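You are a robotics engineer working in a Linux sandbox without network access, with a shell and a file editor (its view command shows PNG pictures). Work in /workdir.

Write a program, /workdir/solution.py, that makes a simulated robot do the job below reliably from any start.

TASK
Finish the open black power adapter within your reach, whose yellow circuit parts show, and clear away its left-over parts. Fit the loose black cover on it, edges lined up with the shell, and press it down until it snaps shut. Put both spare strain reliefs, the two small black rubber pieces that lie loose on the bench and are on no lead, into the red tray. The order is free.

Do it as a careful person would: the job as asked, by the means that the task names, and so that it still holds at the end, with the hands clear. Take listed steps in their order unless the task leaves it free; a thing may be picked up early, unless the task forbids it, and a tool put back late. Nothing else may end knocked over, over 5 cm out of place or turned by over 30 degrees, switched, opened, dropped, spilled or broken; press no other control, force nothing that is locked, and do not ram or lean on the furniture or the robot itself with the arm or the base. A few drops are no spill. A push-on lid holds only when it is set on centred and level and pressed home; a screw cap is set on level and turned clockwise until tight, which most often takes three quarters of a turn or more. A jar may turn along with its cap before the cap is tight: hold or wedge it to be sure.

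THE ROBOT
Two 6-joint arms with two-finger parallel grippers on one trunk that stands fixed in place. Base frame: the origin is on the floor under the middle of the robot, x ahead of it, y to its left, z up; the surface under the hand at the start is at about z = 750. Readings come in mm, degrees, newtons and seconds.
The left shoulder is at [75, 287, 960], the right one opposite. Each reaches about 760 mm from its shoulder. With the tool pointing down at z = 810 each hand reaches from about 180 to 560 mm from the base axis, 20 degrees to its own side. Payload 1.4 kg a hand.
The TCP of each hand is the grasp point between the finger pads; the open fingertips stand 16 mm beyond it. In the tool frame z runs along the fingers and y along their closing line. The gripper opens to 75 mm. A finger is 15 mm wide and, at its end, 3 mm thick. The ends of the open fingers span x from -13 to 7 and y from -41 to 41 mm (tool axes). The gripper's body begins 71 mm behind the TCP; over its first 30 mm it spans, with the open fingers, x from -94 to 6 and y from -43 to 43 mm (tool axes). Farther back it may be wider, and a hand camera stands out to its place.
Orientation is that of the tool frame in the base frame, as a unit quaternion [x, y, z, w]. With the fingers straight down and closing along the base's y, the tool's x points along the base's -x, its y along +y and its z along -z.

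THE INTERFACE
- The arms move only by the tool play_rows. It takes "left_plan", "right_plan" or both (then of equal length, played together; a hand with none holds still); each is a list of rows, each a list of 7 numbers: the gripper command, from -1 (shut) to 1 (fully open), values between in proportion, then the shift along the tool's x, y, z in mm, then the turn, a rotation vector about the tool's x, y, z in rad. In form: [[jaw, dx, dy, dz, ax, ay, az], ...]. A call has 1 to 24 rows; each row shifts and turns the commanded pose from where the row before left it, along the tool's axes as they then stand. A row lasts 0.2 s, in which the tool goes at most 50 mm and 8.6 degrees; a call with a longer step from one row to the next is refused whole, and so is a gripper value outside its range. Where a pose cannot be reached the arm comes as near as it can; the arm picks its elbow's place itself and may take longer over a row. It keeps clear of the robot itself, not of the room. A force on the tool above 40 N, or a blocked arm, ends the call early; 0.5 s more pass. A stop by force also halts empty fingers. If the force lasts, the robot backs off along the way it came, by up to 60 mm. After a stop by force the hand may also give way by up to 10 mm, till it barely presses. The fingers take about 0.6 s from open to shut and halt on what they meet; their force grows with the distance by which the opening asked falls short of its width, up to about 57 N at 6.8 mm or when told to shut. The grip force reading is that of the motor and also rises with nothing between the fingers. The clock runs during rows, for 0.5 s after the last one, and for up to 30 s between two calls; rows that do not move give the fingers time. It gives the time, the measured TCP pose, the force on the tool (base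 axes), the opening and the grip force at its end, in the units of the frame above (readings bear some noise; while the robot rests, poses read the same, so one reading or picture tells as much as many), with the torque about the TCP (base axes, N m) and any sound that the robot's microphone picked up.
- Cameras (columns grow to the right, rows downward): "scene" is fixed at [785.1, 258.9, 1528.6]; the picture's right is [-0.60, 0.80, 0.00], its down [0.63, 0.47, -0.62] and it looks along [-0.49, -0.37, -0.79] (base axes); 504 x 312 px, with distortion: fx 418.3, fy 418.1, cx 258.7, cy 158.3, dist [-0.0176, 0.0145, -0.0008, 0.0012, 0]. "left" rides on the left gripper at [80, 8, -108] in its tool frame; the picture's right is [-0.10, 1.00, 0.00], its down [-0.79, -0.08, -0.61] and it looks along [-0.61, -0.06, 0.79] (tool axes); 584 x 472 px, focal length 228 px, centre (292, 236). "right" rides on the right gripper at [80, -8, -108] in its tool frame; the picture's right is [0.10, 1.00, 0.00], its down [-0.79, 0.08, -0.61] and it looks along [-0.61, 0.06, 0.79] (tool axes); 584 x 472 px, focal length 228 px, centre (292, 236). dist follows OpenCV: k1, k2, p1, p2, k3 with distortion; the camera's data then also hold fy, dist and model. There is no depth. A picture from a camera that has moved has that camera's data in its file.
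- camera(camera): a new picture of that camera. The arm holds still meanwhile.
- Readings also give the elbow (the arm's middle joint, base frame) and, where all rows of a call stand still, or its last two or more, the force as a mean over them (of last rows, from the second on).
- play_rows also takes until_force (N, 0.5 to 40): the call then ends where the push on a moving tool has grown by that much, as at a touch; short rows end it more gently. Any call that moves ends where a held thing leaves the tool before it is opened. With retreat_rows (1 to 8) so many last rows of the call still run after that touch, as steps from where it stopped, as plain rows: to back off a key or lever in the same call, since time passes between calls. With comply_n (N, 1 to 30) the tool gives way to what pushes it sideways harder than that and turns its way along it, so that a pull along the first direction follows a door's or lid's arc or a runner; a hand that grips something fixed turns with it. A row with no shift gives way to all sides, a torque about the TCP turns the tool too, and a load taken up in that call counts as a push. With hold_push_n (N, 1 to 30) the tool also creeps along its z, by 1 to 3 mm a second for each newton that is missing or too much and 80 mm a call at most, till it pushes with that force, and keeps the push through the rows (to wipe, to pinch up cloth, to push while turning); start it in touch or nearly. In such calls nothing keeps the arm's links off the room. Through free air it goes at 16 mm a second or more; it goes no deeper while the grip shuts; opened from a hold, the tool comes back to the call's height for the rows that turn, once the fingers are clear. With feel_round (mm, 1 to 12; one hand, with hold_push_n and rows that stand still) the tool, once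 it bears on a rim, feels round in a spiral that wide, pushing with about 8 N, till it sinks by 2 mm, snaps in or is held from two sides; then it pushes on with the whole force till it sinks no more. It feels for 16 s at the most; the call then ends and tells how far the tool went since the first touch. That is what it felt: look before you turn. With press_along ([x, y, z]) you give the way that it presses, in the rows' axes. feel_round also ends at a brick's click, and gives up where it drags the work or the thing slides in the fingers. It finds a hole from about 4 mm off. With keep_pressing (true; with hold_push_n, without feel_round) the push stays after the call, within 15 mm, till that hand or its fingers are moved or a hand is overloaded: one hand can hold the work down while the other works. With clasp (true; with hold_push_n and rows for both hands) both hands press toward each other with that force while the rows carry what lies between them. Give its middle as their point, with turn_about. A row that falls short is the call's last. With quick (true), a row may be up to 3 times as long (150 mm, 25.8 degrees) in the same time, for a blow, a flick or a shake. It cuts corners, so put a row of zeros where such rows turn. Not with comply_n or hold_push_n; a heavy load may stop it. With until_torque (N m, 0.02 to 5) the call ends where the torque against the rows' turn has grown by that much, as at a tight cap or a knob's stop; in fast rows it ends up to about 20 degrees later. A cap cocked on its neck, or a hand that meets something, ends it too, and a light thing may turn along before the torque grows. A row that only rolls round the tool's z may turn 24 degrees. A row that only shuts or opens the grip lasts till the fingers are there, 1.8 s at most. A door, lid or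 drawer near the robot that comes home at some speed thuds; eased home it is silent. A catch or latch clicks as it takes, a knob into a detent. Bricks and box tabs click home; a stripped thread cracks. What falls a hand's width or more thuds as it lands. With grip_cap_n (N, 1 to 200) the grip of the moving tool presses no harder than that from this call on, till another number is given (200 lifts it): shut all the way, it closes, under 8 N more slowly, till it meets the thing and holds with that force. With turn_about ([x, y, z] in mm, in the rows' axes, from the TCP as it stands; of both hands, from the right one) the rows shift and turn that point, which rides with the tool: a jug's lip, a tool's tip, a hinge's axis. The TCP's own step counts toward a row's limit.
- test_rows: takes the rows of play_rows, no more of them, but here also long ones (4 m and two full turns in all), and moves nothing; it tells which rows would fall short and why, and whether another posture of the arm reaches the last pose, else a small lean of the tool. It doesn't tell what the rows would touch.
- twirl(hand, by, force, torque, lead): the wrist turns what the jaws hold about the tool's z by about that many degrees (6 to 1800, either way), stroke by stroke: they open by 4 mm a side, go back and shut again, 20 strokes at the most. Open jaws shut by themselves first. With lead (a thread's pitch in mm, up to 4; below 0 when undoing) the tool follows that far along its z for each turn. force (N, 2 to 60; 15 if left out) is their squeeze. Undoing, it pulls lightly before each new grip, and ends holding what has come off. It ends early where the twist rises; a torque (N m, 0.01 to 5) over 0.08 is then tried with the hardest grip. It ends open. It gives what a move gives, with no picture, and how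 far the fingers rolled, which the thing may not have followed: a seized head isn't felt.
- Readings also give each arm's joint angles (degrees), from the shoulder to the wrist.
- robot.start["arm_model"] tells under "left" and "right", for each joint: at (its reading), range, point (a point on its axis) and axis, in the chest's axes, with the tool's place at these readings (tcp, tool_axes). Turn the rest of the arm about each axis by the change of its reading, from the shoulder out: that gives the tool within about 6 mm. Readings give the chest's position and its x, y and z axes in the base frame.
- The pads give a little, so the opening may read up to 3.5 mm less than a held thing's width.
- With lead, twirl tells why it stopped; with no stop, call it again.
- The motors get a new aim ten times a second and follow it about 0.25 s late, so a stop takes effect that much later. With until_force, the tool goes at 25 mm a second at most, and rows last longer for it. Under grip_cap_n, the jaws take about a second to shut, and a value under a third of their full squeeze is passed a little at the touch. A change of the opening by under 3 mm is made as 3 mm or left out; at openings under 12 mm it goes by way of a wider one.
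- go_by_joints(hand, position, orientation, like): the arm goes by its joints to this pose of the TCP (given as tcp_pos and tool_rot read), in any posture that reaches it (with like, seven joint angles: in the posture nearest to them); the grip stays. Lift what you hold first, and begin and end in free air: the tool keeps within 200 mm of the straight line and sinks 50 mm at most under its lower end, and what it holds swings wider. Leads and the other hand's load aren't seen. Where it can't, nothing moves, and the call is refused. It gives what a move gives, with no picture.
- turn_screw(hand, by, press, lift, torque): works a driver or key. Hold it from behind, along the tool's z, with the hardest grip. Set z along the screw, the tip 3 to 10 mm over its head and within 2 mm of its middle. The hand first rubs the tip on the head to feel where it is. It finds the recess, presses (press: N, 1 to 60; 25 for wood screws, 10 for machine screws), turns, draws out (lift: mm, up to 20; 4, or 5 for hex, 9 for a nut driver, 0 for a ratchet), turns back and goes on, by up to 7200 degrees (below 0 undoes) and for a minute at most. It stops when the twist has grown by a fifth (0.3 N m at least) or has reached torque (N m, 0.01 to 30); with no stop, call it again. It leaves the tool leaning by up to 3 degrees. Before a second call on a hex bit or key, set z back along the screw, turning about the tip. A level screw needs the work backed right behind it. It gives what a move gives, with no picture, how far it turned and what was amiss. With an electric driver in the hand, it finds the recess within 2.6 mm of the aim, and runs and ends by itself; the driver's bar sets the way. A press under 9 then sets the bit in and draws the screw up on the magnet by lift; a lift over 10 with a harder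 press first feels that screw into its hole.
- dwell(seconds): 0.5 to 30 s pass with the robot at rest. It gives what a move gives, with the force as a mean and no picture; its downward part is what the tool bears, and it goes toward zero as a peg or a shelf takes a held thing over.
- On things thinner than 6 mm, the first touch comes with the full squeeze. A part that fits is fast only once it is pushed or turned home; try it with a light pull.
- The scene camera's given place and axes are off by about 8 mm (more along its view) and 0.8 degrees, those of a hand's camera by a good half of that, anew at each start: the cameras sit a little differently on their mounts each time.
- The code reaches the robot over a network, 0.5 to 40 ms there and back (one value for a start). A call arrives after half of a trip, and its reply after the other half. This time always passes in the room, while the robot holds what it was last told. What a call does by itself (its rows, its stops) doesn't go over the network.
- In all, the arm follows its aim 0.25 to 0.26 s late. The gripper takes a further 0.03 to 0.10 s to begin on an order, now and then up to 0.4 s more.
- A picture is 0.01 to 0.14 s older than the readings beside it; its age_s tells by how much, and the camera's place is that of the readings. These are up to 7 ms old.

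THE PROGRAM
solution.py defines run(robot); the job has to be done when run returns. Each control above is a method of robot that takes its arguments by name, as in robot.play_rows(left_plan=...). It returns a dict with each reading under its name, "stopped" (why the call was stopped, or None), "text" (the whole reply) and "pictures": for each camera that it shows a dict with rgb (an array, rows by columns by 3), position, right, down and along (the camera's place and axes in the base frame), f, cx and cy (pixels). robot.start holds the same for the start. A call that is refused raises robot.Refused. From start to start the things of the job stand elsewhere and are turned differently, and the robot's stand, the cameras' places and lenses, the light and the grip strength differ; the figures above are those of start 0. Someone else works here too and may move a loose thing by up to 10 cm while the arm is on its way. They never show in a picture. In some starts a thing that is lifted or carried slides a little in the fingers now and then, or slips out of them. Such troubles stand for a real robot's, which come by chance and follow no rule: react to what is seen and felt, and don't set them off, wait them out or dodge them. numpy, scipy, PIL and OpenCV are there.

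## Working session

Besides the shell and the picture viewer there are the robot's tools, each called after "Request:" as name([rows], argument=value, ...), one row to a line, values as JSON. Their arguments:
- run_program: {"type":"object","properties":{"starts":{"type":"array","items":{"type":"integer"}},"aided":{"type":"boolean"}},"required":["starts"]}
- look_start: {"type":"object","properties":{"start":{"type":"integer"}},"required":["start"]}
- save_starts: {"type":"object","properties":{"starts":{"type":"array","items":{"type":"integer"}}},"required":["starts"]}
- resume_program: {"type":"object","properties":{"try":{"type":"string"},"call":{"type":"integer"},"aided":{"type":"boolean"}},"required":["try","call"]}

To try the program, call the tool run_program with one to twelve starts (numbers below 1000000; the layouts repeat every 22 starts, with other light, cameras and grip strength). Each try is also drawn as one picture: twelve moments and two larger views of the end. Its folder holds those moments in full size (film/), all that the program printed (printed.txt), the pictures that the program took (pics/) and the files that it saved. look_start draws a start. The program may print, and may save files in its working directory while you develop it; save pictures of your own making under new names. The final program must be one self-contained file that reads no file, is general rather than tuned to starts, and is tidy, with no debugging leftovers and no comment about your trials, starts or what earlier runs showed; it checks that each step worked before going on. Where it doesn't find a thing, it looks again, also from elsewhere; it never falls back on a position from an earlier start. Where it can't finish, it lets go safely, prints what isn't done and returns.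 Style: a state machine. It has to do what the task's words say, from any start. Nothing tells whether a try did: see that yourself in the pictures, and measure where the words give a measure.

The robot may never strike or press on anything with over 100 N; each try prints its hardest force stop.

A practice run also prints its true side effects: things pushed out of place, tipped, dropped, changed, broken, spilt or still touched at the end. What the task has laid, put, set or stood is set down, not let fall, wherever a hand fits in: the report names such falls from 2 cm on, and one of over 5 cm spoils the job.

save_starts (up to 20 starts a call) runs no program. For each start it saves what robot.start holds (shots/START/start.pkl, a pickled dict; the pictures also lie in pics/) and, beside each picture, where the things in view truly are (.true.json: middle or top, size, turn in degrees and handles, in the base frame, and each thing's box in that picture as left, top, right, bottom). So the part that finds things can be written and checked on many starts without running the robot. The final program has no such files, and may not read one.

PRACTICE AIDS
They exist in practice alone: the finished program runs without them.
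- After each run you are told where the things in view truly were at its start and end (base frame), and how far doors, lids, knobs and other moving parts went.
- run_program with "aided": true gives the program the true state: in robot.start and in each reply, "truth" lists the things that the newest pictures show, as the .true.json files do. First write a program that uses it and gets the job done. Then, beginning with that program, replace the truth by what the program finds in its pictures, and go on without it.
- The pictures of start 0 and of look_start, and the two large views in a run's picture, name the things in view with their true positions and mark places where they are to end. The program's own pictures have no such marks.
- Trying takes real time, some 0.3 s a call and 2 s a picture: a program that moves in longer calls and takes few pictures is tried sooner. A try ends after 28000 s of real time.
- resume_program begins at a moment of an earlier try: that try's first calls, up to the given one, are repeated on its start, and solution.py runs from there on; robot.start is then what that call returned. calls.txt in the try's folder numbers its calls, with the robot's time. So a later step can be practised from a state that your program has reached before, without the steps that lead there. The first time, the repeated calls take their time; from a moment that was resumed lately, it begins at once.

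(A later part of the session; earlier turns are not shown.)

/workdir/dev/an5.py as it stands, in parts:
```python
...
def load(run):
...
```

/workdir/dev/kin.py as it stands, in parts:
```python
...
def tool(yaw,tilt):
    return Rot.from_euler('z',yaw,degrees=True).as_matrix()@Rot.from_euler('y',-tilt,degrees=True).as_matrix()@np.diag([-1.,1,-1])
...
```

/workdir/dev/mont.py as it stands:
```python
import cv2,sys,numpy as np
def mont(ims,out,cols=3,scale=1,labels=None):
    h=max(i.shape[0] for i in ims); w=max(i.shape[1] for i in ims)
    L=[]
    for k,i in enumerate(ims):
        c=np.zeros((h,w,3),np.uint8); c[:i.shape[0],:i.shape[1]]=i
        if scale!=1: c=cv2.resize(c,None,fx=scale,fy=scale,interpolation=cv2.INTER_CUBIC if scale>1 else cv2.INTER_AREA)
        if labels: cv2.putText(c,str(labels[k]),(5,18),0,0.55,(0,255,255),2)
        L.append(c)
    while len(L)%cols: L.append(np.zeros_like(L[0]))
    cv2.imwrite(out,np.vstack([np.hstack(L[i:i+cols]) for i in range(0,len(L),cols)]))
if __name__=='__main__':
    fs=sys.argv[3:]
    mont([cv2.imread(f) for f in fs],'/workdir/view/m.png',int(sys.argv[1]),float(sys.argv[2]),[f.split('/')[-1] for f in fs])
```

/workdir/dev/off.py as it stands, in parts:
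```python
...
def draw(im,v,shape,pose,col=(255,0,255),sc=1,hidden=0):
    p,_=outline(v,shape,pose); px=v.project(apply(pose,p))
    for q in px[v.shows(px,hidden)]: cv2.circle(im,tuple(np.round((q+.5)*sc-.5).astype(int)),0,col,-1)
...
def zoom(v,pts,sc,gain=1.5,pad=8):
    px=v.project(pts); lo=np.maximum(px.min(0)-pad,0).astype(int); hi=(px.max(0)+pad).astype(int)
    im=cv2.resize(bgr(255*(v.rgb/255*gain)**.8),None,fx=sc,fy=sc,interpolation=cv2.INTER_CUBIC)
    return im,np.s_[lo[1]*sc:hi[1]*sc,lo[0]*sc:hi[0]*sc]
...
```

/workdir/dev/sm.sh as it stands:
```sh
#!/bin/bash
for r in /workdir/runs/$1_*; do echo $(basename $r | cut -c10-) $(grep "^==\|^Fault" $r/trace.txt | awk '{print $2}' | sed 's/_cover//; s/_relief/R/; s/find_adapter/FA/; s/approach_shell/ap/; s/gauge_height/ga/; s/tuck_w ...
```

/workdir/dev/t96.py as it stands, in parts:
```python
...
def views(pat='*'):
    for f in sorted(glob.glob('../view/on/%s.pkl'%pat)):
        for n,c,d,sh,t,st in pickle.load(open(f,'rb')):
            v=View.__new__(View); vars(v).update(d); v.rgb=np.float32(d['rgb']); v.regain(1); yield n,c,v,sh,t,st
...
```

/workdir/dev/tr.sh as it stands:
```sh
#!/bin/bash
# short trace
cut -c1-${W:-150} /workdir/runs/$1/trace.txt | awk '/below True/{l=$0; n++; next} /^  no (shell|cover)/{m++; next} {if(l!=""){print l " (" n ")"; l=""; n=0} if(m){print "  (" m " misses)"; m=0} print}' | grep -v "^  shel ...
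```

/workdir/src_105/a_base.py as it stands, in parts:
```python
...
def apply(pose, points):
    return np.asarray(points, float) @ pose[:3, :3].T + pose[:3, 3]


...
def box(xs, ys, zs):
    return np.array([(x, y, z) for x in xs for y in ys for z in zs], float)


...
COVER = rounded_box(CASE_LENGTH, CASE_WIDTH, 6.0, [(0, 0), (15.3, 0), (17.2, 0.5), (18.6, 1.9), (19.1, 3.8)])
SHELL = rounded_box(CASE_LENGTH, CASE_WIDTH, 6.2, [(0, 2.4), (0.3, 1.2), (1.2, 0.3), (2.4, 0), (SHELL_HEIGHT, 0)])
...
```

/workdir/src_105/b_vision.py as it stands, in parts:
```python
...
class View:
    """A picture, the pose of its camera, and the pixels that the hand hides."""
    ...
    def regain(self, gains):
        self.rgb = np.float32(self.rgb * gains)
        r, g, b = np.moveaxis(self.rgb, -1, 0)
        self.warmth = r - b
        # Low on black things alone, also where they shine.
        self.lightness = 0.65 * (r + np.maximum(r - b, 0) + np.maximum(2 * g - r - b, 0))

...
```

Request:
run_program(starts=[356,357,358,359,360,361,362,363,364,365], aided=true)

```text
start 356: the program ran to its end; ended at 461 s after 497 calls; force stops 0; side effects: none; picture: runs/106_start356/film.png
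truly, at the start (base frame, mm): closed power adapter middle [453.0, 49.0, 772.0], turned -133.0 degrees; spare strain relief middle [330.0, 165.0, 754.0], turned 59.0 degrees; red reject tray middle [560.0, -93.0, 775.0], turned -128.0 degrees; spare strain relief middle [371.0, 11.0, 760.0], turned -83.0 degrees; white rag middle [185.0, -96.0, 762.0], its own corners [[270.0, -76.0, 760.0], [216.0, -102.0, 753.0], [155.0, -191.0, 758.0], [103.0, -5.0, 742.0]], 49% lying open; output lead middle [384.0, 134.0, 756.0]; strain relief middle [400.0, 77.0, 773.0], turned -133.0 degrees; coiled lead middle [436.0, 215.0, 755.0], turned 47.0 degrees; plug lead middle [460.0, 261.0, 752.0]; white rag middle [330.0, -329.0, 764.0], its own corners [[411.0, -293.0, 755.0], [351.0, -317.0, 751.0], [230.0, -387.0, 753.0], [329.0, -207.0, 751.0]], 40% lying open; adapter cover middle [523.0, 113.0, 765.0], turned -135.0 degrees; barrel plug middle [512.0, 295.0, 755.0], turned -135.0 degrees
truly, at the end (base frame, mm): closed power adapter middle [453.0, 46.0, 772.0], turned -133.0 degrees; spare strain relief middle [513.0, -122.0, 758.0], turned -68.0 degrees; red reject tray middle [560.0, -93.0, 775.0], turned -128.0 degrees; spare strain relief middle [550.0, -112.0, 758.0], turned -69.0 degrees; white rag middle [330.0, -329.0, 764.0], its own corners [[411.0, -293.0, 755.0], [351.0, -317.0, 751.0], [230.0, -387.0, 753.0], [329.0, -207.0, 751.0]], 40% lying open; white rag middle [185.0, -96.0, 762.0], its own corners [[270.0, -76.0, 760.0], [216.0, -102.0, 753.0], [155.0, -191.0, 758.0], [103.0, -5.0, 742.0]], 49% lying open; plug lead middle [460.0, 261.0, 752.0]; coiled lead middle [436.0, 215.0, 755.0], turned 47.0 degrees; adapter cover middle [454.0, 46.0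, 785.0], turned -133.0 degrees; barrel plug middle [512.0, 295.0, 755.0], turned -135.0 degrees; strain relief middle [400.0, 74.0, 773.0], turned -136.0 degrees; output lead middle [385.0, 133.0, 756.0]; aluminium profile middle [672.0, -205.0, 770.0], turned -133.0 degrees
truly, parts that move: desk fan speed dial turns from 0 (shut) to 120 (open) degrees: 0 at the start, 0 to 0 on the way, 0 at the end; desk fan vanes turns from 0 (shut) to 180 (open) degrees: -0 at the start, -0 to -0 on the way, -0 at the end
calls 498 pictures 45

start 357: the program ran to its end; ended at 380 s after 401 calls; force stops 0; side effects: none; picture: runs/106_start357/film.png
truly, at the start (base frame, mm): closed power adapter middle [489.0, 14.0, 772.0], turned -133.0 degrees; spare strain relief middle [335.0, 89.0, 754.0], turned 6.0 degrees; red reject tray middle [539.0, -195.0, 775.0], turned -143.0 degrees; spare strain relief middle [477.0, -96.0, 760.0], turned -51.0 degrees; white rag middle [220.0, -131.0, 762.0], its own corners [[306.0, -111.0, 760.0], [252.0, -137.0, 753.0], [191.0, -226.0, 758.0], [138.0, -41.0, 742.0]], 49% lying open; output lead middle [420.0, 99.0, 756.0]; strain relief middle [435.0, 41.0, 773.0], turned -133.0 degrees; coiled lead middle [471.0, 180.0, 755.0], turned 47.0 degrees; plug lead middle [496.0, 226.0, 752.0]; white rag middle [366.0, -364.0, 764.0], its own corners [[446.0, -328.0, 755.0], [387.0, -353.0, 751.0], [265.0, -423.0, 753.0], [365.0, -242.0, 751.0]], 40% lying open; adapter cover middle [559.0, 78.0, 765.0], turned -135.0 degrees; barrel plug middle [547.0, 260.0, 755.0], turned -135.0 degrees
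truly, at the end (base frame, mm): closed power adapter middle [488.0, 14.0, 772.0], turned -133.0 degrees; spare strain relief middle [597.0, -177.0, 758.0], turned -71.0 degrees; red reject tray middle [602.0, -141.0, 775.0], turned -142.0 degrees; spare strain relief middle [582.0, -151.0, 758.0], turned -72.0 degrees; white rag middle [366.0, -364.0, 764.0], its own corners [[446.0, -328.0, 755.0], [387.0, -353.0, 751.0], [265.0, -423.0, 753.0], [365.0, -242.0, 751.0]], 40% lying open; white rag middle [220.0, -131.0, 762.0], its own corners [[306.0, -111.0, 760.0], [252.0, -137.0, 753.0], [191.0, -226.0, 758.0], [138.0, -41.0, 742.0]], 49% lying open; adapter cover middle [488.0, 13.0, 784.0], turned -133.0 degrees; strain relief middle [435.0, 41.0, 773.0], turned -132.0 degrees; plug lead middle [496.0, 226.0, 752.0]; coiled lead middle [471.0, 180.0, 755.0], turned 47.0 degrees; barrel plug middle [547.0, 260.0, 755.0], turned -135.0 degrees; output lead middle [419.0, 99.0, 756.0]
truly, parts that move: desk fan vanes turns from 0 (shut) to 180 (open) degrees: -0 at the start, -0 to -0 on the way, -0 at the end; desk fan speed dial turns from 0 (shut) to 120 (open) degrees: 0 at the start, 0 to 0 on the way, 0 at the end
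calls 402 pictures 44

start 358: the program ran to its end; ended at 408 s after 408 calls; force stops 0; side effects: none; picture: runs/106_start358/film.png
truly, at the start (base frame, mm): closed power adapter middle [489.0, 84.0, 772.0], turned -133.0 degrees; spare strain relief middle [359.0, 197.0, 754.0], turned 35.0 degrees; red reject tray middle [586.0, -67.0, 775.0], turned -144.0 degrees; spare strain relief middle [452.0, -46.0, 760.0], turned -60.0 degrees; white rag middle [220.0, -60.0, 762.0], its own corners [[306.0, -40.0, 760.0], [252.0, -66.0, 753.0], [191.0, -156.0, 758.0], [138.0, 30.0, 742.0]], 49% lying open; strain relief middle [435.0, 112.0, 773.0], turned -133.0 degrees; output lead middle [420.0, 169.0, 756.0]; coiled lead middle [471.0, 250.0, 755.0], turned 47.0 degrees; white rag middle [366.0, -293.0, 764.0], its own corners [[446.0, -257.0, 755.0], [386.0, -282.0, 751.0], [265.0, -352.0, 753.0], [365.0, -171.0, 751.0]], 40% lying open; plug lead middle [496.0, 296.0, 752.0]; adapter cover middle [559.0, 148.0, 765.0], turned -135.0 degrees; barrel plug middle [547.0, 330.0, 755.0], turned -135.0 degrees
truly, at the end (base frame, mm): closed power adapter middle [490.0, 86.0, 772.0], turned -133.0 degrees; spare strain relief middle [530.0, -83.0, 758.0], turned -56.0 degrees; red reject tray middle [586.0, -67.0, 775.0], turned -144.0 degrees; spare strain relief middle [560.0, -80.0, 758.0], turned -152.0 degrees; white rag middle [366.0, -293.0, 764.0], its own corners [[446.0, -257.0, 755.0], [386.0, -282.0, 751.0], [265.0, -352.0, 753.0], [365.0, -171.0, 751.0]], 40% lying open; white rag middle [220.0, -60.0, 762.0], its own corners [[306.0, -40.0, 760.0], [252.0, -66.0, 753.0], [191.0, -156.0, 758.0], [138.0, 30.0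, 742.0]], 49% lying open; plug lead middle [496.0, 296.0, 752.0]; coiled lead middle [471.0, 250.0, 755.0], turned 47.0 degrees; output lead middle [419.0, 170.0, 756.0]; barrel plug middle [547.0, 330.0, 755.0], turned -135.0 degrees; adapter cover middle [490.0, 86.0, 784.0], turned -133.0 degrees
truly, parts that move: desk fan vanes turns from 0 (shut) to 180 (open) degrees: -0 at the start, -0 to -0 on the way, -0 at the end
calls 409 pictures 49

start 359: the program ran to its end; ended at 361 s after 362 calls; force stops 0; side effects: none; picture: runs/106_start359/film.png
truly, at the start (base frame, mm): closed power adapter middle [489.0, -57.0, 772.0], turned -133.0 degrees; spare strain relief middle [384.0, 80.0, 754.0], turned 86.0 degrees; red reject tray middle [589.0, -187.0, 775.0], turned -133.0 degrees; spare strain relief middle [387.0, -232.0, 760.0], turned 160.0 degrees; white rag middle [220.0, -202.0, 762.0], its own corners [[306.0, -182.0, 760.0], [252.0, -208.0, 753.0], [191.0, -297.0, 758.0], [138.0, -111.0, 742.0]], 49% lying open; output lead middle [420.0, 28.0, 756.0]; strain relief middle [435.0, -29.0, 773.0], turned -133.0 degrees; coiled lead middle [471.0, 109.0, 755.0], turned 47.0 degrees; plug lead middle [496.0, 155.0, 752.0]; white rag middle [366.0, -435.0, 764.0], its own corners [[446.0, -399.0, 755.0], [387.0, -423.0, 751.0], [265.0, -493.0, 753.0], [365.0, -313.0, 751.0]], 40% lying open; adapter cover middle [559.0, 7.0, 765.0], turned -135.0 degrees; barrel plug middle [547.0, 189.0, 755.0], turned -135.0 degrees
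truly, at the end (base frame, mm): closed power adapter middle [490.0, -59.0, 772.0], turned -133.0 degrees; spare strain relief middle [579.0, -195.0, 758.0], turned 103.0 degrees; red reject tray middle [589.0, -187.0, 775.0], turned -133.0 degrees; spare strain relief middle [543.0, -209.0, 758.0], turned 103.0 degrees; white rag middle [220.0, -202.0, 762.0], its own corners [[306.0, -182.0, 760.0], [252.0, -208.0, 753.0], [191.0, -297.0, 758.0], [138.0, -111.0, 742.0]], 49% lying open; white rag middle [366.0, -435.0, 764.0], its own corners [[446.0, -399.0, 755.0], [387.0, -423.0, 751.0], [265.0, -493.0, 753.0], [365.0, -313.0, 751.0]], 40% lying open; adapter cover middle [490.0, -59.0, 784.0], turned -133.0 degrees; strain relief middle [437.0, -31.0, 774.0], turned -133.0 degrees; output lead middle [421.0, 27.0, 756.0]
truly, parts that move: desk fan vanes turns from 0 (shut) to 180 (open) degrees: -0 at the start, -0 to -0 on the way, -0 at the end; desk fan speed dial turns from 0 (shut) to 120 (open) degrees: 0 at the start, 0 to 0 on the way, 0 at the end
calls 363 pictures 42

start 360: the program ran to its end; ended at 359 s after 366 calls; force stops 0; side effects: none; picture: runs/106_start360/film.png
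truly, at the start (base frame, mm): closed power adapter middle [453.0, 49.0, 772.0], turned -133.0 degrees; spare strain relief middle [225.0, 23.0, 754.0], turned -84.0 degrees; red reject tray middle [568.0, -69.0, 775.0], turned -135.0 degrees; spare strain relief middle [347.0, -119.0, 760.0], turned 10.0 degrees; strain relief middle [400.0, 77.0, 773.0], turned -133.0 degrees; output lead middle [384.0, 134.0, 756.0]; white rag middle [185.0, -96.0, 762.0], its own corners [[270.0, -76.0, 760.0], [216.0, -102.0, 753.0], [155.0, -191.0, 758.0], [103.0, -5.0, 742.0]], 49% lying open; coiled lead middle [436.0, 215.0, 755.0], turned 47.0 degrees; adapter cover middle [523.0, 113.0, 765.0], turned -135.0 degrees; white rag middle [330.0, -329.0, 764.0], its own corners [[411.0, -293.0, 755.0], [351.0, -317.0, 751.0], [230.0, -387.0, 753.0], [329.0, -207.0, 751.0]], 40% lying open; plug lead middle [460.0, 261.0, 752.0]; barrel plug middle [512.0, 295.0, 755.0], turned -135.0 degrees; aluminium profile middle [672.0, -205.0, 770.0], turned -133.0 degrees
truly, at the end (base frame, mm): closed power adapter middle [452.0, 49.0, 772.0], turned -133.0 degrees; red reject tray middle [571.0, -69.0, 775.0], turned -135.0 degrees; spare strain relief middle [559.0, -86.0, 758.0], turned -70.0 degrees; white rag middle [330.0, -329.0, 764.0], its own corners [[411.0, -293.0, 755.0], [351.0, -317.0, 751.0], [230.0, -387.0, 753.0], [329.0, -207.0, 751.0]], 40% lying open; white rag middle [185.0, -96.0, 762.0], its own corners [[270.0, -76.0, 760.0], [216.0, -102.0, 753.0], [155.0, -191.0, 758.0], [103.0, -5.0, 741.0]], 49% lying open; plug lead middle [460.0, 261.0, 752.0]; adapter cover middle [452.0, 49.0, 784.0], turned -133.0 degrees; coiled lead middle [436.0, 215.0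, 755.0], turned 47.0 degrees; barrel plug middle [512.0, 295.0, 755.0], turned -135.0 degrees; strain relief middle [399.0, 76.0, 774.0], turned -133.0 degrees; output lead middle [384.0, 134.0, 756.0]; aluminium profile middle [672.0, -205.0, 770.0], turned -133.0 degrees
truly, parts that move: desk fan vanes turns from 0 (shut) to 180 (open) degrees: -0 at the start, -0 to -0 on the way, -0 at the end; desk fan speed dial turns from 0 (shut) to 120 (open) degrees: 0 at the start, 0 to 0 on the way, 0 at the end
calls 367 pictures 42

start 361: the program ran to its end; ended at 344 s after 345 calls; force stops 0; side effects: none; picture: runs/106_start361/film.png
truly, at the start (base frame, mm): closed power adapter middle [559.0, 14.0, 772.0], turned -133.0 degrees; spare strain relief middle [440.0, -4.0, 754.0], turned -170.0 degrees; red reject tray middle [579.0, -204.0, 775.0], turned -130.0 degrees; spare strain relief middle [475.0, -38.0, 760.0], turned -170.0 degrees; white rag middle [291.0, -131.0, 762.0], its own corners [[376.0, -111.0, 760.0], [322.0, -137.0, 753.0], [262.0, -226.0, 758.0], [209.0, -41.0, 742.0]], 49% lying open; output lead middle [490.0, 99.0, 756.0]; strain relief middle [506.0, 41.0, 773.0], turned -133.0 degrees; coiled lead middle [542.0, 180.0, 755.0], turned 47.0 degrees; white rag middle [436.0, -364.0, 764.0], its own corners [[517.0, -328.0, 755.0], [457.0, -353.0, 751.0], [336.0, -423.0, 753.0], [435.0, -242.0, 751.0]], 40% lying open; plug lead middle [566.0, 226.0, 752.0]; adapter cover middle [629.0, 78.0, 765.0], turned -135.0 degrees; barrel plug middle [618.0, 260.0, 755.0], turned -135.0 degrees
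truly, at the end (base frame, mm): closed power adapter middle [562.0, 12.0, 772.0], turned -133.0 degrees; spare strain relief middle [568.0, -223.0, 758.0], turned -79.0 degrees; red reject tray middle [579.0, -204.0, 775.0], turned -130.0 degrees; spare strain relief middle [528.0, -230.0, 758.0], turned -81.0 degrees; white rag middle [291.0, -131.0, 762.0], its own corners [[376.0, -111.0, 760.0], [322.0, -137.0, 753.0], [262.0, -226.0, 758.0], [209.0, -41.0, 742.0]], 49% lying open; white rag middle [436.0, -364.0, 764.0], its own corners [[517.0, -328.0, 755.0], [457.0, -353.0, 751.0], [336.0, -423.0, 753.0], [435.0, -242.0, 751.0]], 40% lying open; strain relief middle [509.0, 40.0, 773.0], turned -133.0 degrees; adapter cover middle [562.0, 12.0, 784.0], turned -133.0 degrees
truly, parts that move: desk fan vanes turns from 0 (shut) to 180 (open) degrees: -0 at the start, -0 to -0 on the way, -0 at the end
calls 346 pictures 39

start 362: the program ran to its end; ended at 470 s after 469 calls; force stops 0; side effects: none; picture: runs/106_start362/film.png
truly, at the start (base frame, mm): closed power adapter middle [489.0, 13.0, 772.0], turned -133.0 degrees; spare strain relief middle [382.0, 109.0, 754.0], turned 171.0 degrees; red reject tray middle [535.0, -169.0, 775.0], turned -134.0 degrees; spare strain relief middle [409.0, -117.0, 760.0], turned -37.0 degrees; output lead middle [420.0, 99.0, 756.0]; strain relief middle [435.0, 41.0, 773.0], turned -133.0 degrees; white rag middle [220.0, -131.0, 762.0], its own corners [[306.0, -111.0, 760.0], [252.0, -137.0, 753.0], [191.0, -226.0, 758.0], [138.0, -41.0, 742.0]], 49% lying open; coiled lead middle [471.0, 180.0, 755.0], turned 47.0 degrees; plug lead middle [496.0, 225.0, 752.0];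 adapter cover middle [559.0, 78.0, 765.0], turned -135.0 degrees; white rag middle [366.0, -364.0, 764.0], its own corners [[446.0, -328.0, 755.0], [386.0, -353.0, 751.0], [265.0, -423.0, 753.0], [365.0, -242.0, 751.0]], 40% lying open; barrel plug middle [547.0, 259.0, 755.0], turned -135.0 degrees
truly, at the end (base frame, mm): closed power adapter middle [490.0, 12.0, 772.0], turned -134.0 degrees; spare strain relief middle [517.0, -177.0, 758.0], turned 106.0 degrees; red reject tray middle [535.0, -169.0, 775.0], turned -134.0 degrees; spare strain relief middle [541.0, -167.0, 758.0], turned -74.0 degrees; white rag middle [366.0, -364.0, 764.0], its own corners [[446.0, -328.0, 755.0], [386.0, -353.0, 751.0], [265.0, -423.0, 753.0], [365.0, -242.0, 751.0]], 40% lying open; white rag middle [220.0, -131.0, 762.0], its own corners [[306.0, -111.0, 760.0], [252.0, -137.0, 753.0], [191.0, -226.0, 758.0], [138.0, -41.0, 742.0]], 49% lying open; desk fan middle [449.0, 648.0, 879.0], turned 130.0 degrees; adapter cover middle [490.0, 12.0, 784.0], turned -134.0 degrees; strain relief middle [437.0, 41.0, 773.0], turned -133.0 degrees; plug lead middle [496.0, 225.0, 752.0]; coiled lead middle [471.0, 180.0, 755.0], turned 47.0 degrees; barrel plug middle [547.0, 259.0, 755.0], turned -135.0 degrees; output lead middle [420.0, 98.0, 756.0]
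truly, parts that move: desk fan vanes turns from 0 (shut) to 180 (open) degrees: -0 at the start, -0 to -0 on the way, -0 at the end; desk fan speed dial turns from 0 (shut) to 120 (open) degrees: 0 at the start, 0 to 0 on the way, 0 at the end
calls 470 pictures 45

start 363: the program ran to its end; ended at 348 s after 368 calls; force stops 0; side effects: none; picture: runs/106_start363/film.png
truly, at the start (base frame, mm): closed power adapter middle [489.0, 84.0, 772.0], turned -133.0 degrees; spare strain relief middle [290.0, 85.0, 754.0], turned -105.0 degrees; red reject tray middle [573.0, -78.0, 775.0], turned -135.0 degrees; spare strain relief middle [517.0, 6.0, 760.0], turned -67.0 degrees; white rag middle [220.0, -60.0, 762.0], its own corners [[306.0, -40.0, 760.0], [252.0, -66.0, 753.0], [191.0, -156.0, 758.0], [138.0, 30.0, 742.0]], 49% lying open; output lead middle [420.0, 169.0, 756.0]; strain relief middle [435.0, 112.0, 773.0], turned -133.0 degrees; coiled lead middle [471.0, 250.0, 755.0], turned 47.0 degrees; plug lead middle [496.0, 296.0, 752.0]; adapter cover middle [559.0, 148.0, 765.0], turned -135.0 degrees; white rag middle [366.0, -293.0, 764.0], its own corners [[446.0, -257.0, 755.0], [386.0, -282.0, 751.0], [265.0, -352.0, 753.0], [365.0, -171.0, 751.0]], 40% lying open; barrel plug middle [547.0, 330.0, 755.0], turned -135.0 degrees
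truly, at the end (base frame, mm): closed power adapter middle [489.0, 84.0, 772.0], turned -133.0 degrees; spare strain relief middle [561.0, -95.0, 758.0], turned -67.0 degrees; red reject tray middle [575.0, -77.0, 775.0], turned -135.0 degrees; spare strain relief middle [525.0, -94.0, 758.0], turned -66.0 degrees; white rag middle [366.0, -293.0, 764.0], its own corners [[446.0, -257.0, 755.0], [386.0, -282.0, 751.0], [265.0, -352.0, 753.0], [365.0, -171.0, 751.0]], 40% lying open; white rag middle [220.0, -60.0, 762.0], its own corners [[306.0, -40.0, 760.0], [252.0, -66.0, 753.0], [191.0, -156.0, 758.0], [138.0, 30.0, 742.0]], 49% lying open; plug lead middle [496.0, 296.0, 752.0]; coiled lead middle [471.0, 250.0, 755.0], turned 47.0 degrees; output lead middle [419.0, 170.0, 756.0]; barrel plug middle [547.0, 330.0, 755.0], turned -135.0 degrees; adapter cover middle [489.0, 84.0, 784.0], turned -133.0 degrees
truly, parts that move: desk fan vanes turns from 0 (shut) to 180 (open) degrees: -0 at the start, -0 to -0 on the way, -0 at the end
calls 369 pictures 38

start 364: the program ran to its end; ended at 2460 s after 2722 calls; force stops 0; side effects: adapter was pushed out of place; wire was pushed out of place; picture: runs/106_start364/film.png
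truly, at the start (base frame, mm): closed power adapter middle [453.0, 49.0, 772.0], turned -133.0 degrees; spare strain relief middle [396.0, -25.0, 753.0], turned -25.0 degrees; red reject tray middle [557.0, -112.0, 775.0], turned -128.0 degrees; spare strain relief middle [366.0, 14.0, 760.0], turned 119.0 degrees; white rag middle [185.0, -96.0, 762.0], its own corners [[270.0, -76.0, 760.0], [216.0, -102.0, 753.0], [156.0, -191.0, 758.0], [103.0, -5.0, 742.0]], 49% lying open; output lead middle [384.0, 134.0, 756.0]; strain relief middle [400.0, 77.0, 773.0], turned -133.0 degrees; white rag middle [330.0, -329.0, 764.0], its own corners [[411.0, -293.0, 755.0], [351.0, -317.0, 751.0], [230.0, -387.0, 753.0], [329.0, -207.0, 751.0]], 40% lying open; coiled lead middle [436.0, 215.0, 755.0], turned 47.0 degrees; plug lead middle [460.0, 261.0, 752.0]; adapter cover middle [523.0, 113.0, 765.0], turned -135.0 degrees; barrel plug middle [512.0, 295.0, 755.0], turned -135.0 degrees; aluminium profile middle [672.0, -205.0, 770.0], turned -133.0 degrees
truly, at the end (base frame, mm): closed power adapter middle [517.0, 102.0, 772.0], turned -130.0 degrees; spare strain relief middle [521.0, -129.0, 758.0], turned -158.0 degrees; red reject tray middle [558.0, -112.0, 775.0], turned -128.0 degrees; spare strain relief middle [554.0, -127.0, 758.0], turned 111.0 degrees; white rag middle [330.0, -329.0, 764.0], its own corners [[411.0, -293.0, 755.0], [351.0, -317.0, 751.0], [230.0, -387.0, 753.0], [329.0, -207.0, 751.0]], 40% lying open; white rag middle [185.0, -96.0, 762.0], its own corners [[270.0, -76.0, 760.0], [216.0, -102.0, 753.0], [156.0, -191.0, 758.0], [103.0, -5.0, 742.0]], 49% lying open; plug lead middle [460.0, 261.0, 752.0]; coiled lead middle [436.0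, 215.0, 755.0], turned 47.0 degrees; barrel plug middle [512.0, 295.0, 755.0], turned -140.0 degrees; output lead middle [413.0, 149.0, 757.0]; aluminium profile middle [672.0, -205.0, 770.0], turned -133.0 degrees
truly, parts that move: desk fan vanes turns from 0 (shut) to 180 (open) degrees: -0 at the start, -0 to -0 on the way, -0 at the end; desk fan speed dial turns from 0 (shut) to 120 (open) degrees: 0 at the start, 0 to 0 on the way, 0 at the end
Not done: the adapter's cover is not snapped shut.
calls 2723 pictures 216

start 365: the program ran to its end; ended at 349 s after 358 calls; force stops 0; side effects: none; picture: runs/106_start365/film.png
truly, at the start (base frame, mm): closed power adapter middle [559.0, 14.0, 772.0], turned -133.0 degrees; spare strain relief middle [408.0, -8.0, 754.0], turned -3.0 degrees; red reject tray middle [659.0, -160.0, 775.0], turned -135.0 degrees; spare strain relief middle [451.0, -39.0, 760.0], turned 113.0 degrees; white rag middle [291.0, -131.0, 762.0], its own corners [[376.0, -111.0, 760.0], [322.0, -137.0, 753.0], [262.0, -226.0, 758.0], [209.0, -41.0, 742.0]], 49% lying open; output lead middle [490.0, 99.0, 756.0]; strain relief middle [506.0, 41.0, 773.0], turned -133.0 degrees; white rag middle [436.0, -364.0, 764.0], its own corners [[517.0, -328.0, 755.0], [457.0, -353.0, 751.0], [336.0, -423.0, 753.0], [435.0, -242.0, 751.0]], 40% lying open; coiled lead middle [542.0, 180.0, 755.0], turned 47.0 degrees; plug lead middle [566.0, 226.0, 752.0]; adapter cover middle [629.0, 78.0, 765.0], turned -135.0 degrees; barrel plug middle [618.0, 260.0, 755.0], turned -135.0 degrees
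truly, at the end (base frame, mm): closed power adapter middle [562.0, 11.0, 772.0], turned -134.0 degrees; spare strain relief middle [677.0, -204.0, 758.0], turned -76.0 degrees; red reject tray middle [661.0, -159.0, 775.0], turned -134.0 degrees; spare strain relief middle [647.0, -174.0, 758.0], turned 106.0 degrees; white rag middle [291.0, -131.0, 762.0], its own corners [[376.0, -111.0, 760.0], [322.0, -137.0, 753.0], [262.0, -226.0, 758.0], [209.0, -41.0, 742.0]], 49% lying open; white rag middle [436.0, -364.0, 764.0], its own corners [[517.0, -328.0, 755.0], [457.0, -353.0, 751.0], [336.0, -423.0, 753.0], [435.0, -242.0, 751.0]], 40% lying open; strain relief middle [509.0, 40.0, 773.0], turned -134.0 degrees; adapter cover middle [562.0, 11.0, 784.0], turned -134.0 degrees
truly, parts that move: desk fan vanes turns from 0 (shut) to 180 (open) degrees: -0 at the start, -0 to -0 on the way, -0 at the end
calls 359 pictures 44
```

```bash
cd /workdir/dev; ./sm.sh 106 | cut -c1-900; W=170 ./tr.sh 106_start364 75; tail -12 ../runs/106_start360/trace.txt | cut -c1-150
```

```text
356 [A] square slide check [P] ct [R] findR gripR setR_aside [R] | bottoms 4
357 [A] [P] ct [R] [R] | bottoms 4
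358 [A] [P] ct [R] findR gripR setR_aside [R] | bottoms 3
359 [A] [P] ct [R] [R] | bottoms 2
360 [A] square [P] ct [R] findR gripR [R] | bottoms 2
361 [A] [P] ct [R] [R] | bottoms 2
362 [A] square slide check [P] ct [R] findR gripR setR_aside [R] | bottoms 4
363 [A] [P] ct [R] [R] | bottoms 3
364 [A] square square square slide check [P] square press check square grip lay_aside FA ap tw tw tw grip line_up seat check square slide check square slide check grip lay_aside FA check square grip FA check grip lay_aside FA check square square square grip lay_aside FA check grip lay_aside FA check grip lay_aside FA check grip lay_aside FA check grip lay_aside FA check grip lay_aside FA check grip lay_aside FA check grip lay_aside FA check grip lay_aside FA check grip lay_aside FA check grip lay_aside FA check grip lay_aside FA check grip lay_aside FA check grip lay_aside FA check grip lay_aside FA check grip lay_aside FA check grip lay_aside FA check grip lay_aside FA check grip FA check grip lay_aside FA check grip lay_aside FA check grip lay_aside FA check grip lay_aside FA check grip lay_aside FA check grip lay_aside FA check grip lay_aside FA check grip lay_aside FA check grip lay_
365 [A] square [P] ct [R] [R] | bottoms 2
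== find_adapter #4
  (1 misses)
== approach_shell #11
== gauge_height #15
  feel True tip z 758.9
  gauge True 2.5
== tuck_wire #27
== tuck_wire #51
== grip_cover #53
  grip 57.3
  seeming [-18.4  47.1 753.7  -0.    0.    1.4]
== line_up_cover #72
  #107 below True rel [ 0.2  0.3 40.9  0.1 -0.4  0. ] shell (-16.4 49.0 752.6 y1.4) (4)
== seat_cover #107
  #131 below True rel [-0.1  0.5 25.9 -0.1 -0.4  0. ] shell (-15.9 48.3 751.8 y1.4) (2)
== check_cover #133
  #134 on shell [ 1.   1.6 21.6 -0.8 -1.2  0.5] truth [-0.7  0.7 23.5] yaw -1 tilt 1 | adapter [453.0, 49.0] -133 0
== square_cover #134
  grip 57.6
  #149 on shell [ 0.7  3.  21.4 -5.2 -2.1  0.8] truth [-2.1  0.8 23.5] yaw -1 tilt 7 | adapter [453.0, 48.0] -133 0
== square_cover #149
  grip 57.9
  #168 on shell [-0.1  1.4 20.3 -5.6 -2.7 -0.4] truth [-1.4  1.4 23.5] yaw -1 tilt 7 | adapter [451.0, 47.0] -134 0
== square_cover #168
  grip 57.6
  #189 on shell [ 0.1 -0.5 21.4 -6.5 -2.8  0.7] truth [-1.4  0.  23.5] yaw -1 tilt 7 | adapter [450.0, 46.0] -133 0
== slide_cover #189
== check_cover #219
  #220 on shell [-0.   0.  18.5  0.3  2.2 -0. ] truth [ 3.5 -0.8 20.5] yaw 1 tilt 2 | adapter [453.0, 43.0] -133 0
== square_cover #220
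  grip 57.9
  #251 on shell [ 0.  -0.  17.   0.1  1.8 -0. ] truth [ 4.2 -0.1 20.5] yaw 0 tilt 2 | adapter [449.0, 44.0] -133 0
== press_cover #251
  feel True tip z 789.6
== check_cover #286
  #287 on shell [-0.   0.  18.1  0.4  2.2 -0. ] truth [ 4.2 -0.1 20.5] yaw 0 tilt 2 | adapter [449.0, 44.0] -133 0
== square_cover #287
  grip 57.6
  #319 on shell [ 0.   0.  18.   0.4  2.2 -0. ] truth [ 4.2 -0.1 20.5] yaw 0 tilt 2 | adapter [446.0, 45.0] -133 0
== press_cover #319
  feel True tip z 792.8
== check_cover #358
  #359 on shell [ 2.  -1.4 18.5 -0.3  3.   0.4] truth [ 4.2 -0.1 20.5] yaw 0 tilt 2 | adapter [446.0, 45.0] -133 0
== square_cover #359
  grip 57.6
  #382 on shell [-0.   0.  17.3  0.5  1.8 -0. ] truth [ 3.5 -0.8 20.5] yaw 0 tilt 2 | adapter [446.0, 45.0] -134 0
== grip_cover #382
  #387 on shell [ 0.   0.  17.9  0.3  2.2 -0. ] truth [ 3.5 -0.8 20.5] yaw 0 tilt 2 | adapter [446.0, 45.0] -134 0
  #389 on shell [ 0.   0.  18.6 -2.4  0.5  0. ] truth [ 3.5 -0.8 20.5] yaw 0 tilt 2 | adapter [446.0, 45.0] -134 0
  grip 57.3
  seeming [-14.3  40.3 755.    0.    0.    1.3]
== lay_cover_aside #405
  feel True tip z 759.6
== find_adapter #458
== approach_shell #462
== tuck_wire #466
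== tuck_wire #494
== tuck_wire #518
== grip_cover #520
  grip 57.3
  seeming [-21.4  36.1 753.8  -0.    0.2   1.5]
== line_up_cover #544
  #564 below True rel [ 0.7 -0.1 41.1  0.  -0.1 -0. ] shell (-20.6 34.0 752.9 y-1.5) (2)
== seat_cover #564
  #612 below True rel [-0.2  0.6 27.  -0.1  0.1  0. ] shell (-21.1 35.7 752.1 y-1.5) (4)
== check_cover #614
  #615 on shell [ 1.2  1.4 20.8 -0.8 -3.   0. ] truth [-0.7  0.7 21.5] yaw -2 tilt 4 | adapter [442.0, 44.0] -135 0
== square_cover #615
  grip 57.9
  #645 on shell [-2.6 -1.1 20.6 -2.7 -2.2 -1.2] truth [-0.  -0.  21.5] yaw -2 tilt 4 | adapter [442.0, 44.0] -135 0
== slide_cover #645
== check_cover #677
  #678 on shell [ 1.7  0.3 20.9 -2.9 -2.8 -1.8] truth [ 0.7  0.7 21.5] yaw -3 tilt 4 | adapter [447.0, 39.0] -134 0
== square_cover #678
  grip 57.6
  unplaced #330
  refit (-161.5 -129.6 754.0 y118.7) c8 s0.25
  #330 bottom False clear -0.5 in hand [ 6.8 -0.3]
  grip 9.2
== place_relief #332
  tray (148.1 46.7 750.0 y89.5) has [[154, 28]]
  release [-54.   24.    2.5] lean 20 bend 65
  release [-54.   24.    2.5] lean 20 bend 64
  feel False tip z 756.6
== check_tray #360
  tray (148.9 46.4 750.0 y89.8) has [[131, 5], [156, 29]]
calls 367 pictures 42
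```

```bash
cd /workdir/dev; W=170 ./tr.sh 106_start364 135 | tail -61
```

```text
  grip 57.6
  #715 on shell [ 3.8  0.8 19.  -3.  -3.4 -1.8] truth [-0.7  0.7 21.5] yaw -2 tilt 4 | adapter [443.0, 41.0] -135 0
== slide_cover #715
== check_cover #747
  #748 on shell [12.7 -0.  17.9 -0.8  0.5 -1. ] truth [ 2.1  0.6 19.5] yaw -3 tilt 1 | adapter [448.0, 36.0] -133 0
== grip_cover #748
  #753 on shell [12.3 -0.4 17.8 -0.6  0.4 -1. ] truth [ 2.1  0.6 19.5] yaw -3 tilt 1 | adapter [448.0, 36.0] -133 0
  #755 on shell [12.6 -0.3 17.7 -0.7  0.5 -1. ] truth [ 2.1  0.6 19.5] yaw -3 tilt 1 | adapter [448.0, 36.0] -133 0
  grip 57.3
  seeming [-21.1  34.4 755.    0.    0.    0.1]
== lay_cover_aside #770
  feel True tip z 777.0
== find_adapter #790
  (1 misses)
  #794 on shell None truth [ 1.4 -0.1 19.5] yaw -4 tilt 1 | adapter [518.0, 101.0] -130 0
  #794 on shell [-1.3 -1.7 22.9 -0.8  4.3  0.3] truth [ 1.4 -0.1 19.5] yaw -4 tilt 1 | adapter [518.0, 101.0] -130 0
== check_cover #794
  #795 on shell [-1.2 -1.7 23.2 -1.   4.4 -0. ] truth [ 1.4 -0.1 19.5] yaw -4 tilt 1 | adapter [518.0, 101.0] -130 0
== square_cover #795
  creep failed [ -0.1   4.3 -33.5   0.1  -0.2   0.3] F-2.3
  #803 on shell [ 8.6 16.6 18.7  0.8 -0.6 -6.3] truth [ 1.4 -0.  19.5] yaw -5 tilt 1 | adapter [532.0, 104.0] -135 0
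== grip_cover #803
  #807 on shell [10.1 18.5 16.3 -0.8 -1.6 -7.5] truth [ 1.4 -0.  19.5] yaw -5 tilt 1 | adapter [532.0, 104.0] -135 0
  #809 on shell None truth [ 1.4 -0.  19.5] yaw -5 tilt 1 | adapter [532.0, 104.0] -135 0
  seeming [ -8.1 129.  756.    0.    0.    3.5]
== find_adapter #809
  (1 misses)
  #813 on shell [ 6.1 13.8 22.4 -0.5  1.8 -4.3] truth [ 1.4 -0.  19.5] yaw -5 tilt 1 | adapter [532.0, 104.0] -135 0
== check_cover #813
  #814 on shell [ 8.3 14.6 21.7 -1.9  4.4 -5.5] truth [ 1.4 -0.  19.5] yaw -5 tilt 1 | adapter [532.0, 104.0] -135 0
== grip_cover #814
  #818 on shell [ 8.1 19.1 17.1 -0.5 -3.3 -7.3] truth [ 1.4 -0.  19.5] yaw -5 tilt 1 | adapter [532.0, 104.0] -135 0
  #820 on shell [10.2 18.5 16.4  0.5 -0.9 -7.8] truth [ 1.4 -0.  19.5] yaw -5 tilt 1 | adapter [532.0, 104.0] -135 0
  grip 57.3
  seeming [ -8.1 129.  756.    0.    0.    3.5]
== lay_cover_aside #830
  creep failed [ 5.9  1.9  4.6  0.9 -1.7 -0. ] F-2.6
  feel True tip z 776.5
== find_adapter #876
  (1 misses)
  #880 on shell [-1.7  0.1 24.1  2.1  5.4 -0.5] truth [ 1.4 -0.1 19.5] yaw -5 tilt 1 | adapter [520.0, 103.0] -129 0
== check_cover #880
  #881 on shell [-1.4 -0.7 23.6  1.8  5.3 -0.9] truth [ 1.4 -0.1 19.5] yaw -5 tilt 1 | adapter [520.0, 103.0] -129 0
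== square_cover #881
  grip 58.6
  #935 on shell [ 3.6  3.7 16.7 -0.8  0.6 -6.2] truth [ 1.4  1.4 19.5] yaw -2 tilt 1 | adapter [512.0, 111.0] -135 0
== square_cover #935
  grip 57.6
  #967 on shell [ 3.4 -0.5 16.9 -1.5  1.1 -7.9] truth [ 2.1  0.7 19.5] yaw -3 tilt 1 | adapter [510.0, 109.0] -135 0
== square_cover #967
  grip 57.9
  #995 on shell [ 3.3  1.1 16.7 -0.4  0.7 -5.9] truth [ 2.1  0.7 19.5] yaw -1 tilt 1 | adapter [511.0, 111.0] -135 0
== grip_cover #995
  #1000 on shell [ 3.4  3.3 16.9 -0.5  0.8 -5.9] truth [ 2.1  0.7 19.5] yaw -1 tilt 1 | adapter [511.0, 111.0] -135 0
  #1002 on shell [ 3.3  3.6 17.  -0.6  0.7 -6. ] truth [ 2.1  0.7 19.5] yaw -1 tilt 1 | adapter [511.0, 111.0] -135 0
  grip 57.6
  seeming [-19.8 134.3 756.    0.    0.    4.5]
== lay_cover_aside #1018
  feel True tip z 776.4
== find_adapter #1040
  (1 misses)
```

```bash
cd /workdir/dev; cat > t119.py <<'E'
from off import *
run=sys.argv[1]; calls=list(map(int,sys.argv[2].split(',')))
ims=[];lab=[]
for d in pickle.load(open(f'../runs/{run}/views.pkl','rb')):
    if d['call'] not in calls: continue
    v=View.__new__(View); vars(v).update(d); v.rgb=np.float32(d['rgb']); v.regain(1)
    im,sl=zoom(v,np.r_[apply(v.shell,box([-66,56],(-38,38),(0,42)))],3,1.8,6)
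    if len(sys.argv)<4:
        draw(im,v,SHELL,v.shell,(0,255,0),sc=3)
        if hasattr(v,'held'): draw(im,v,COVER,v.tool@v.held,(255,0,255),sc=3)
    ims.append(im[sl]); lab.append(str(v.call))
mont(ims,'../view/m.png',4,0.8,lab)
E
python3 t119.py 106_start364 107,131,134,149,189,220,251,612,615,645,678
```

```text
(no output)
```

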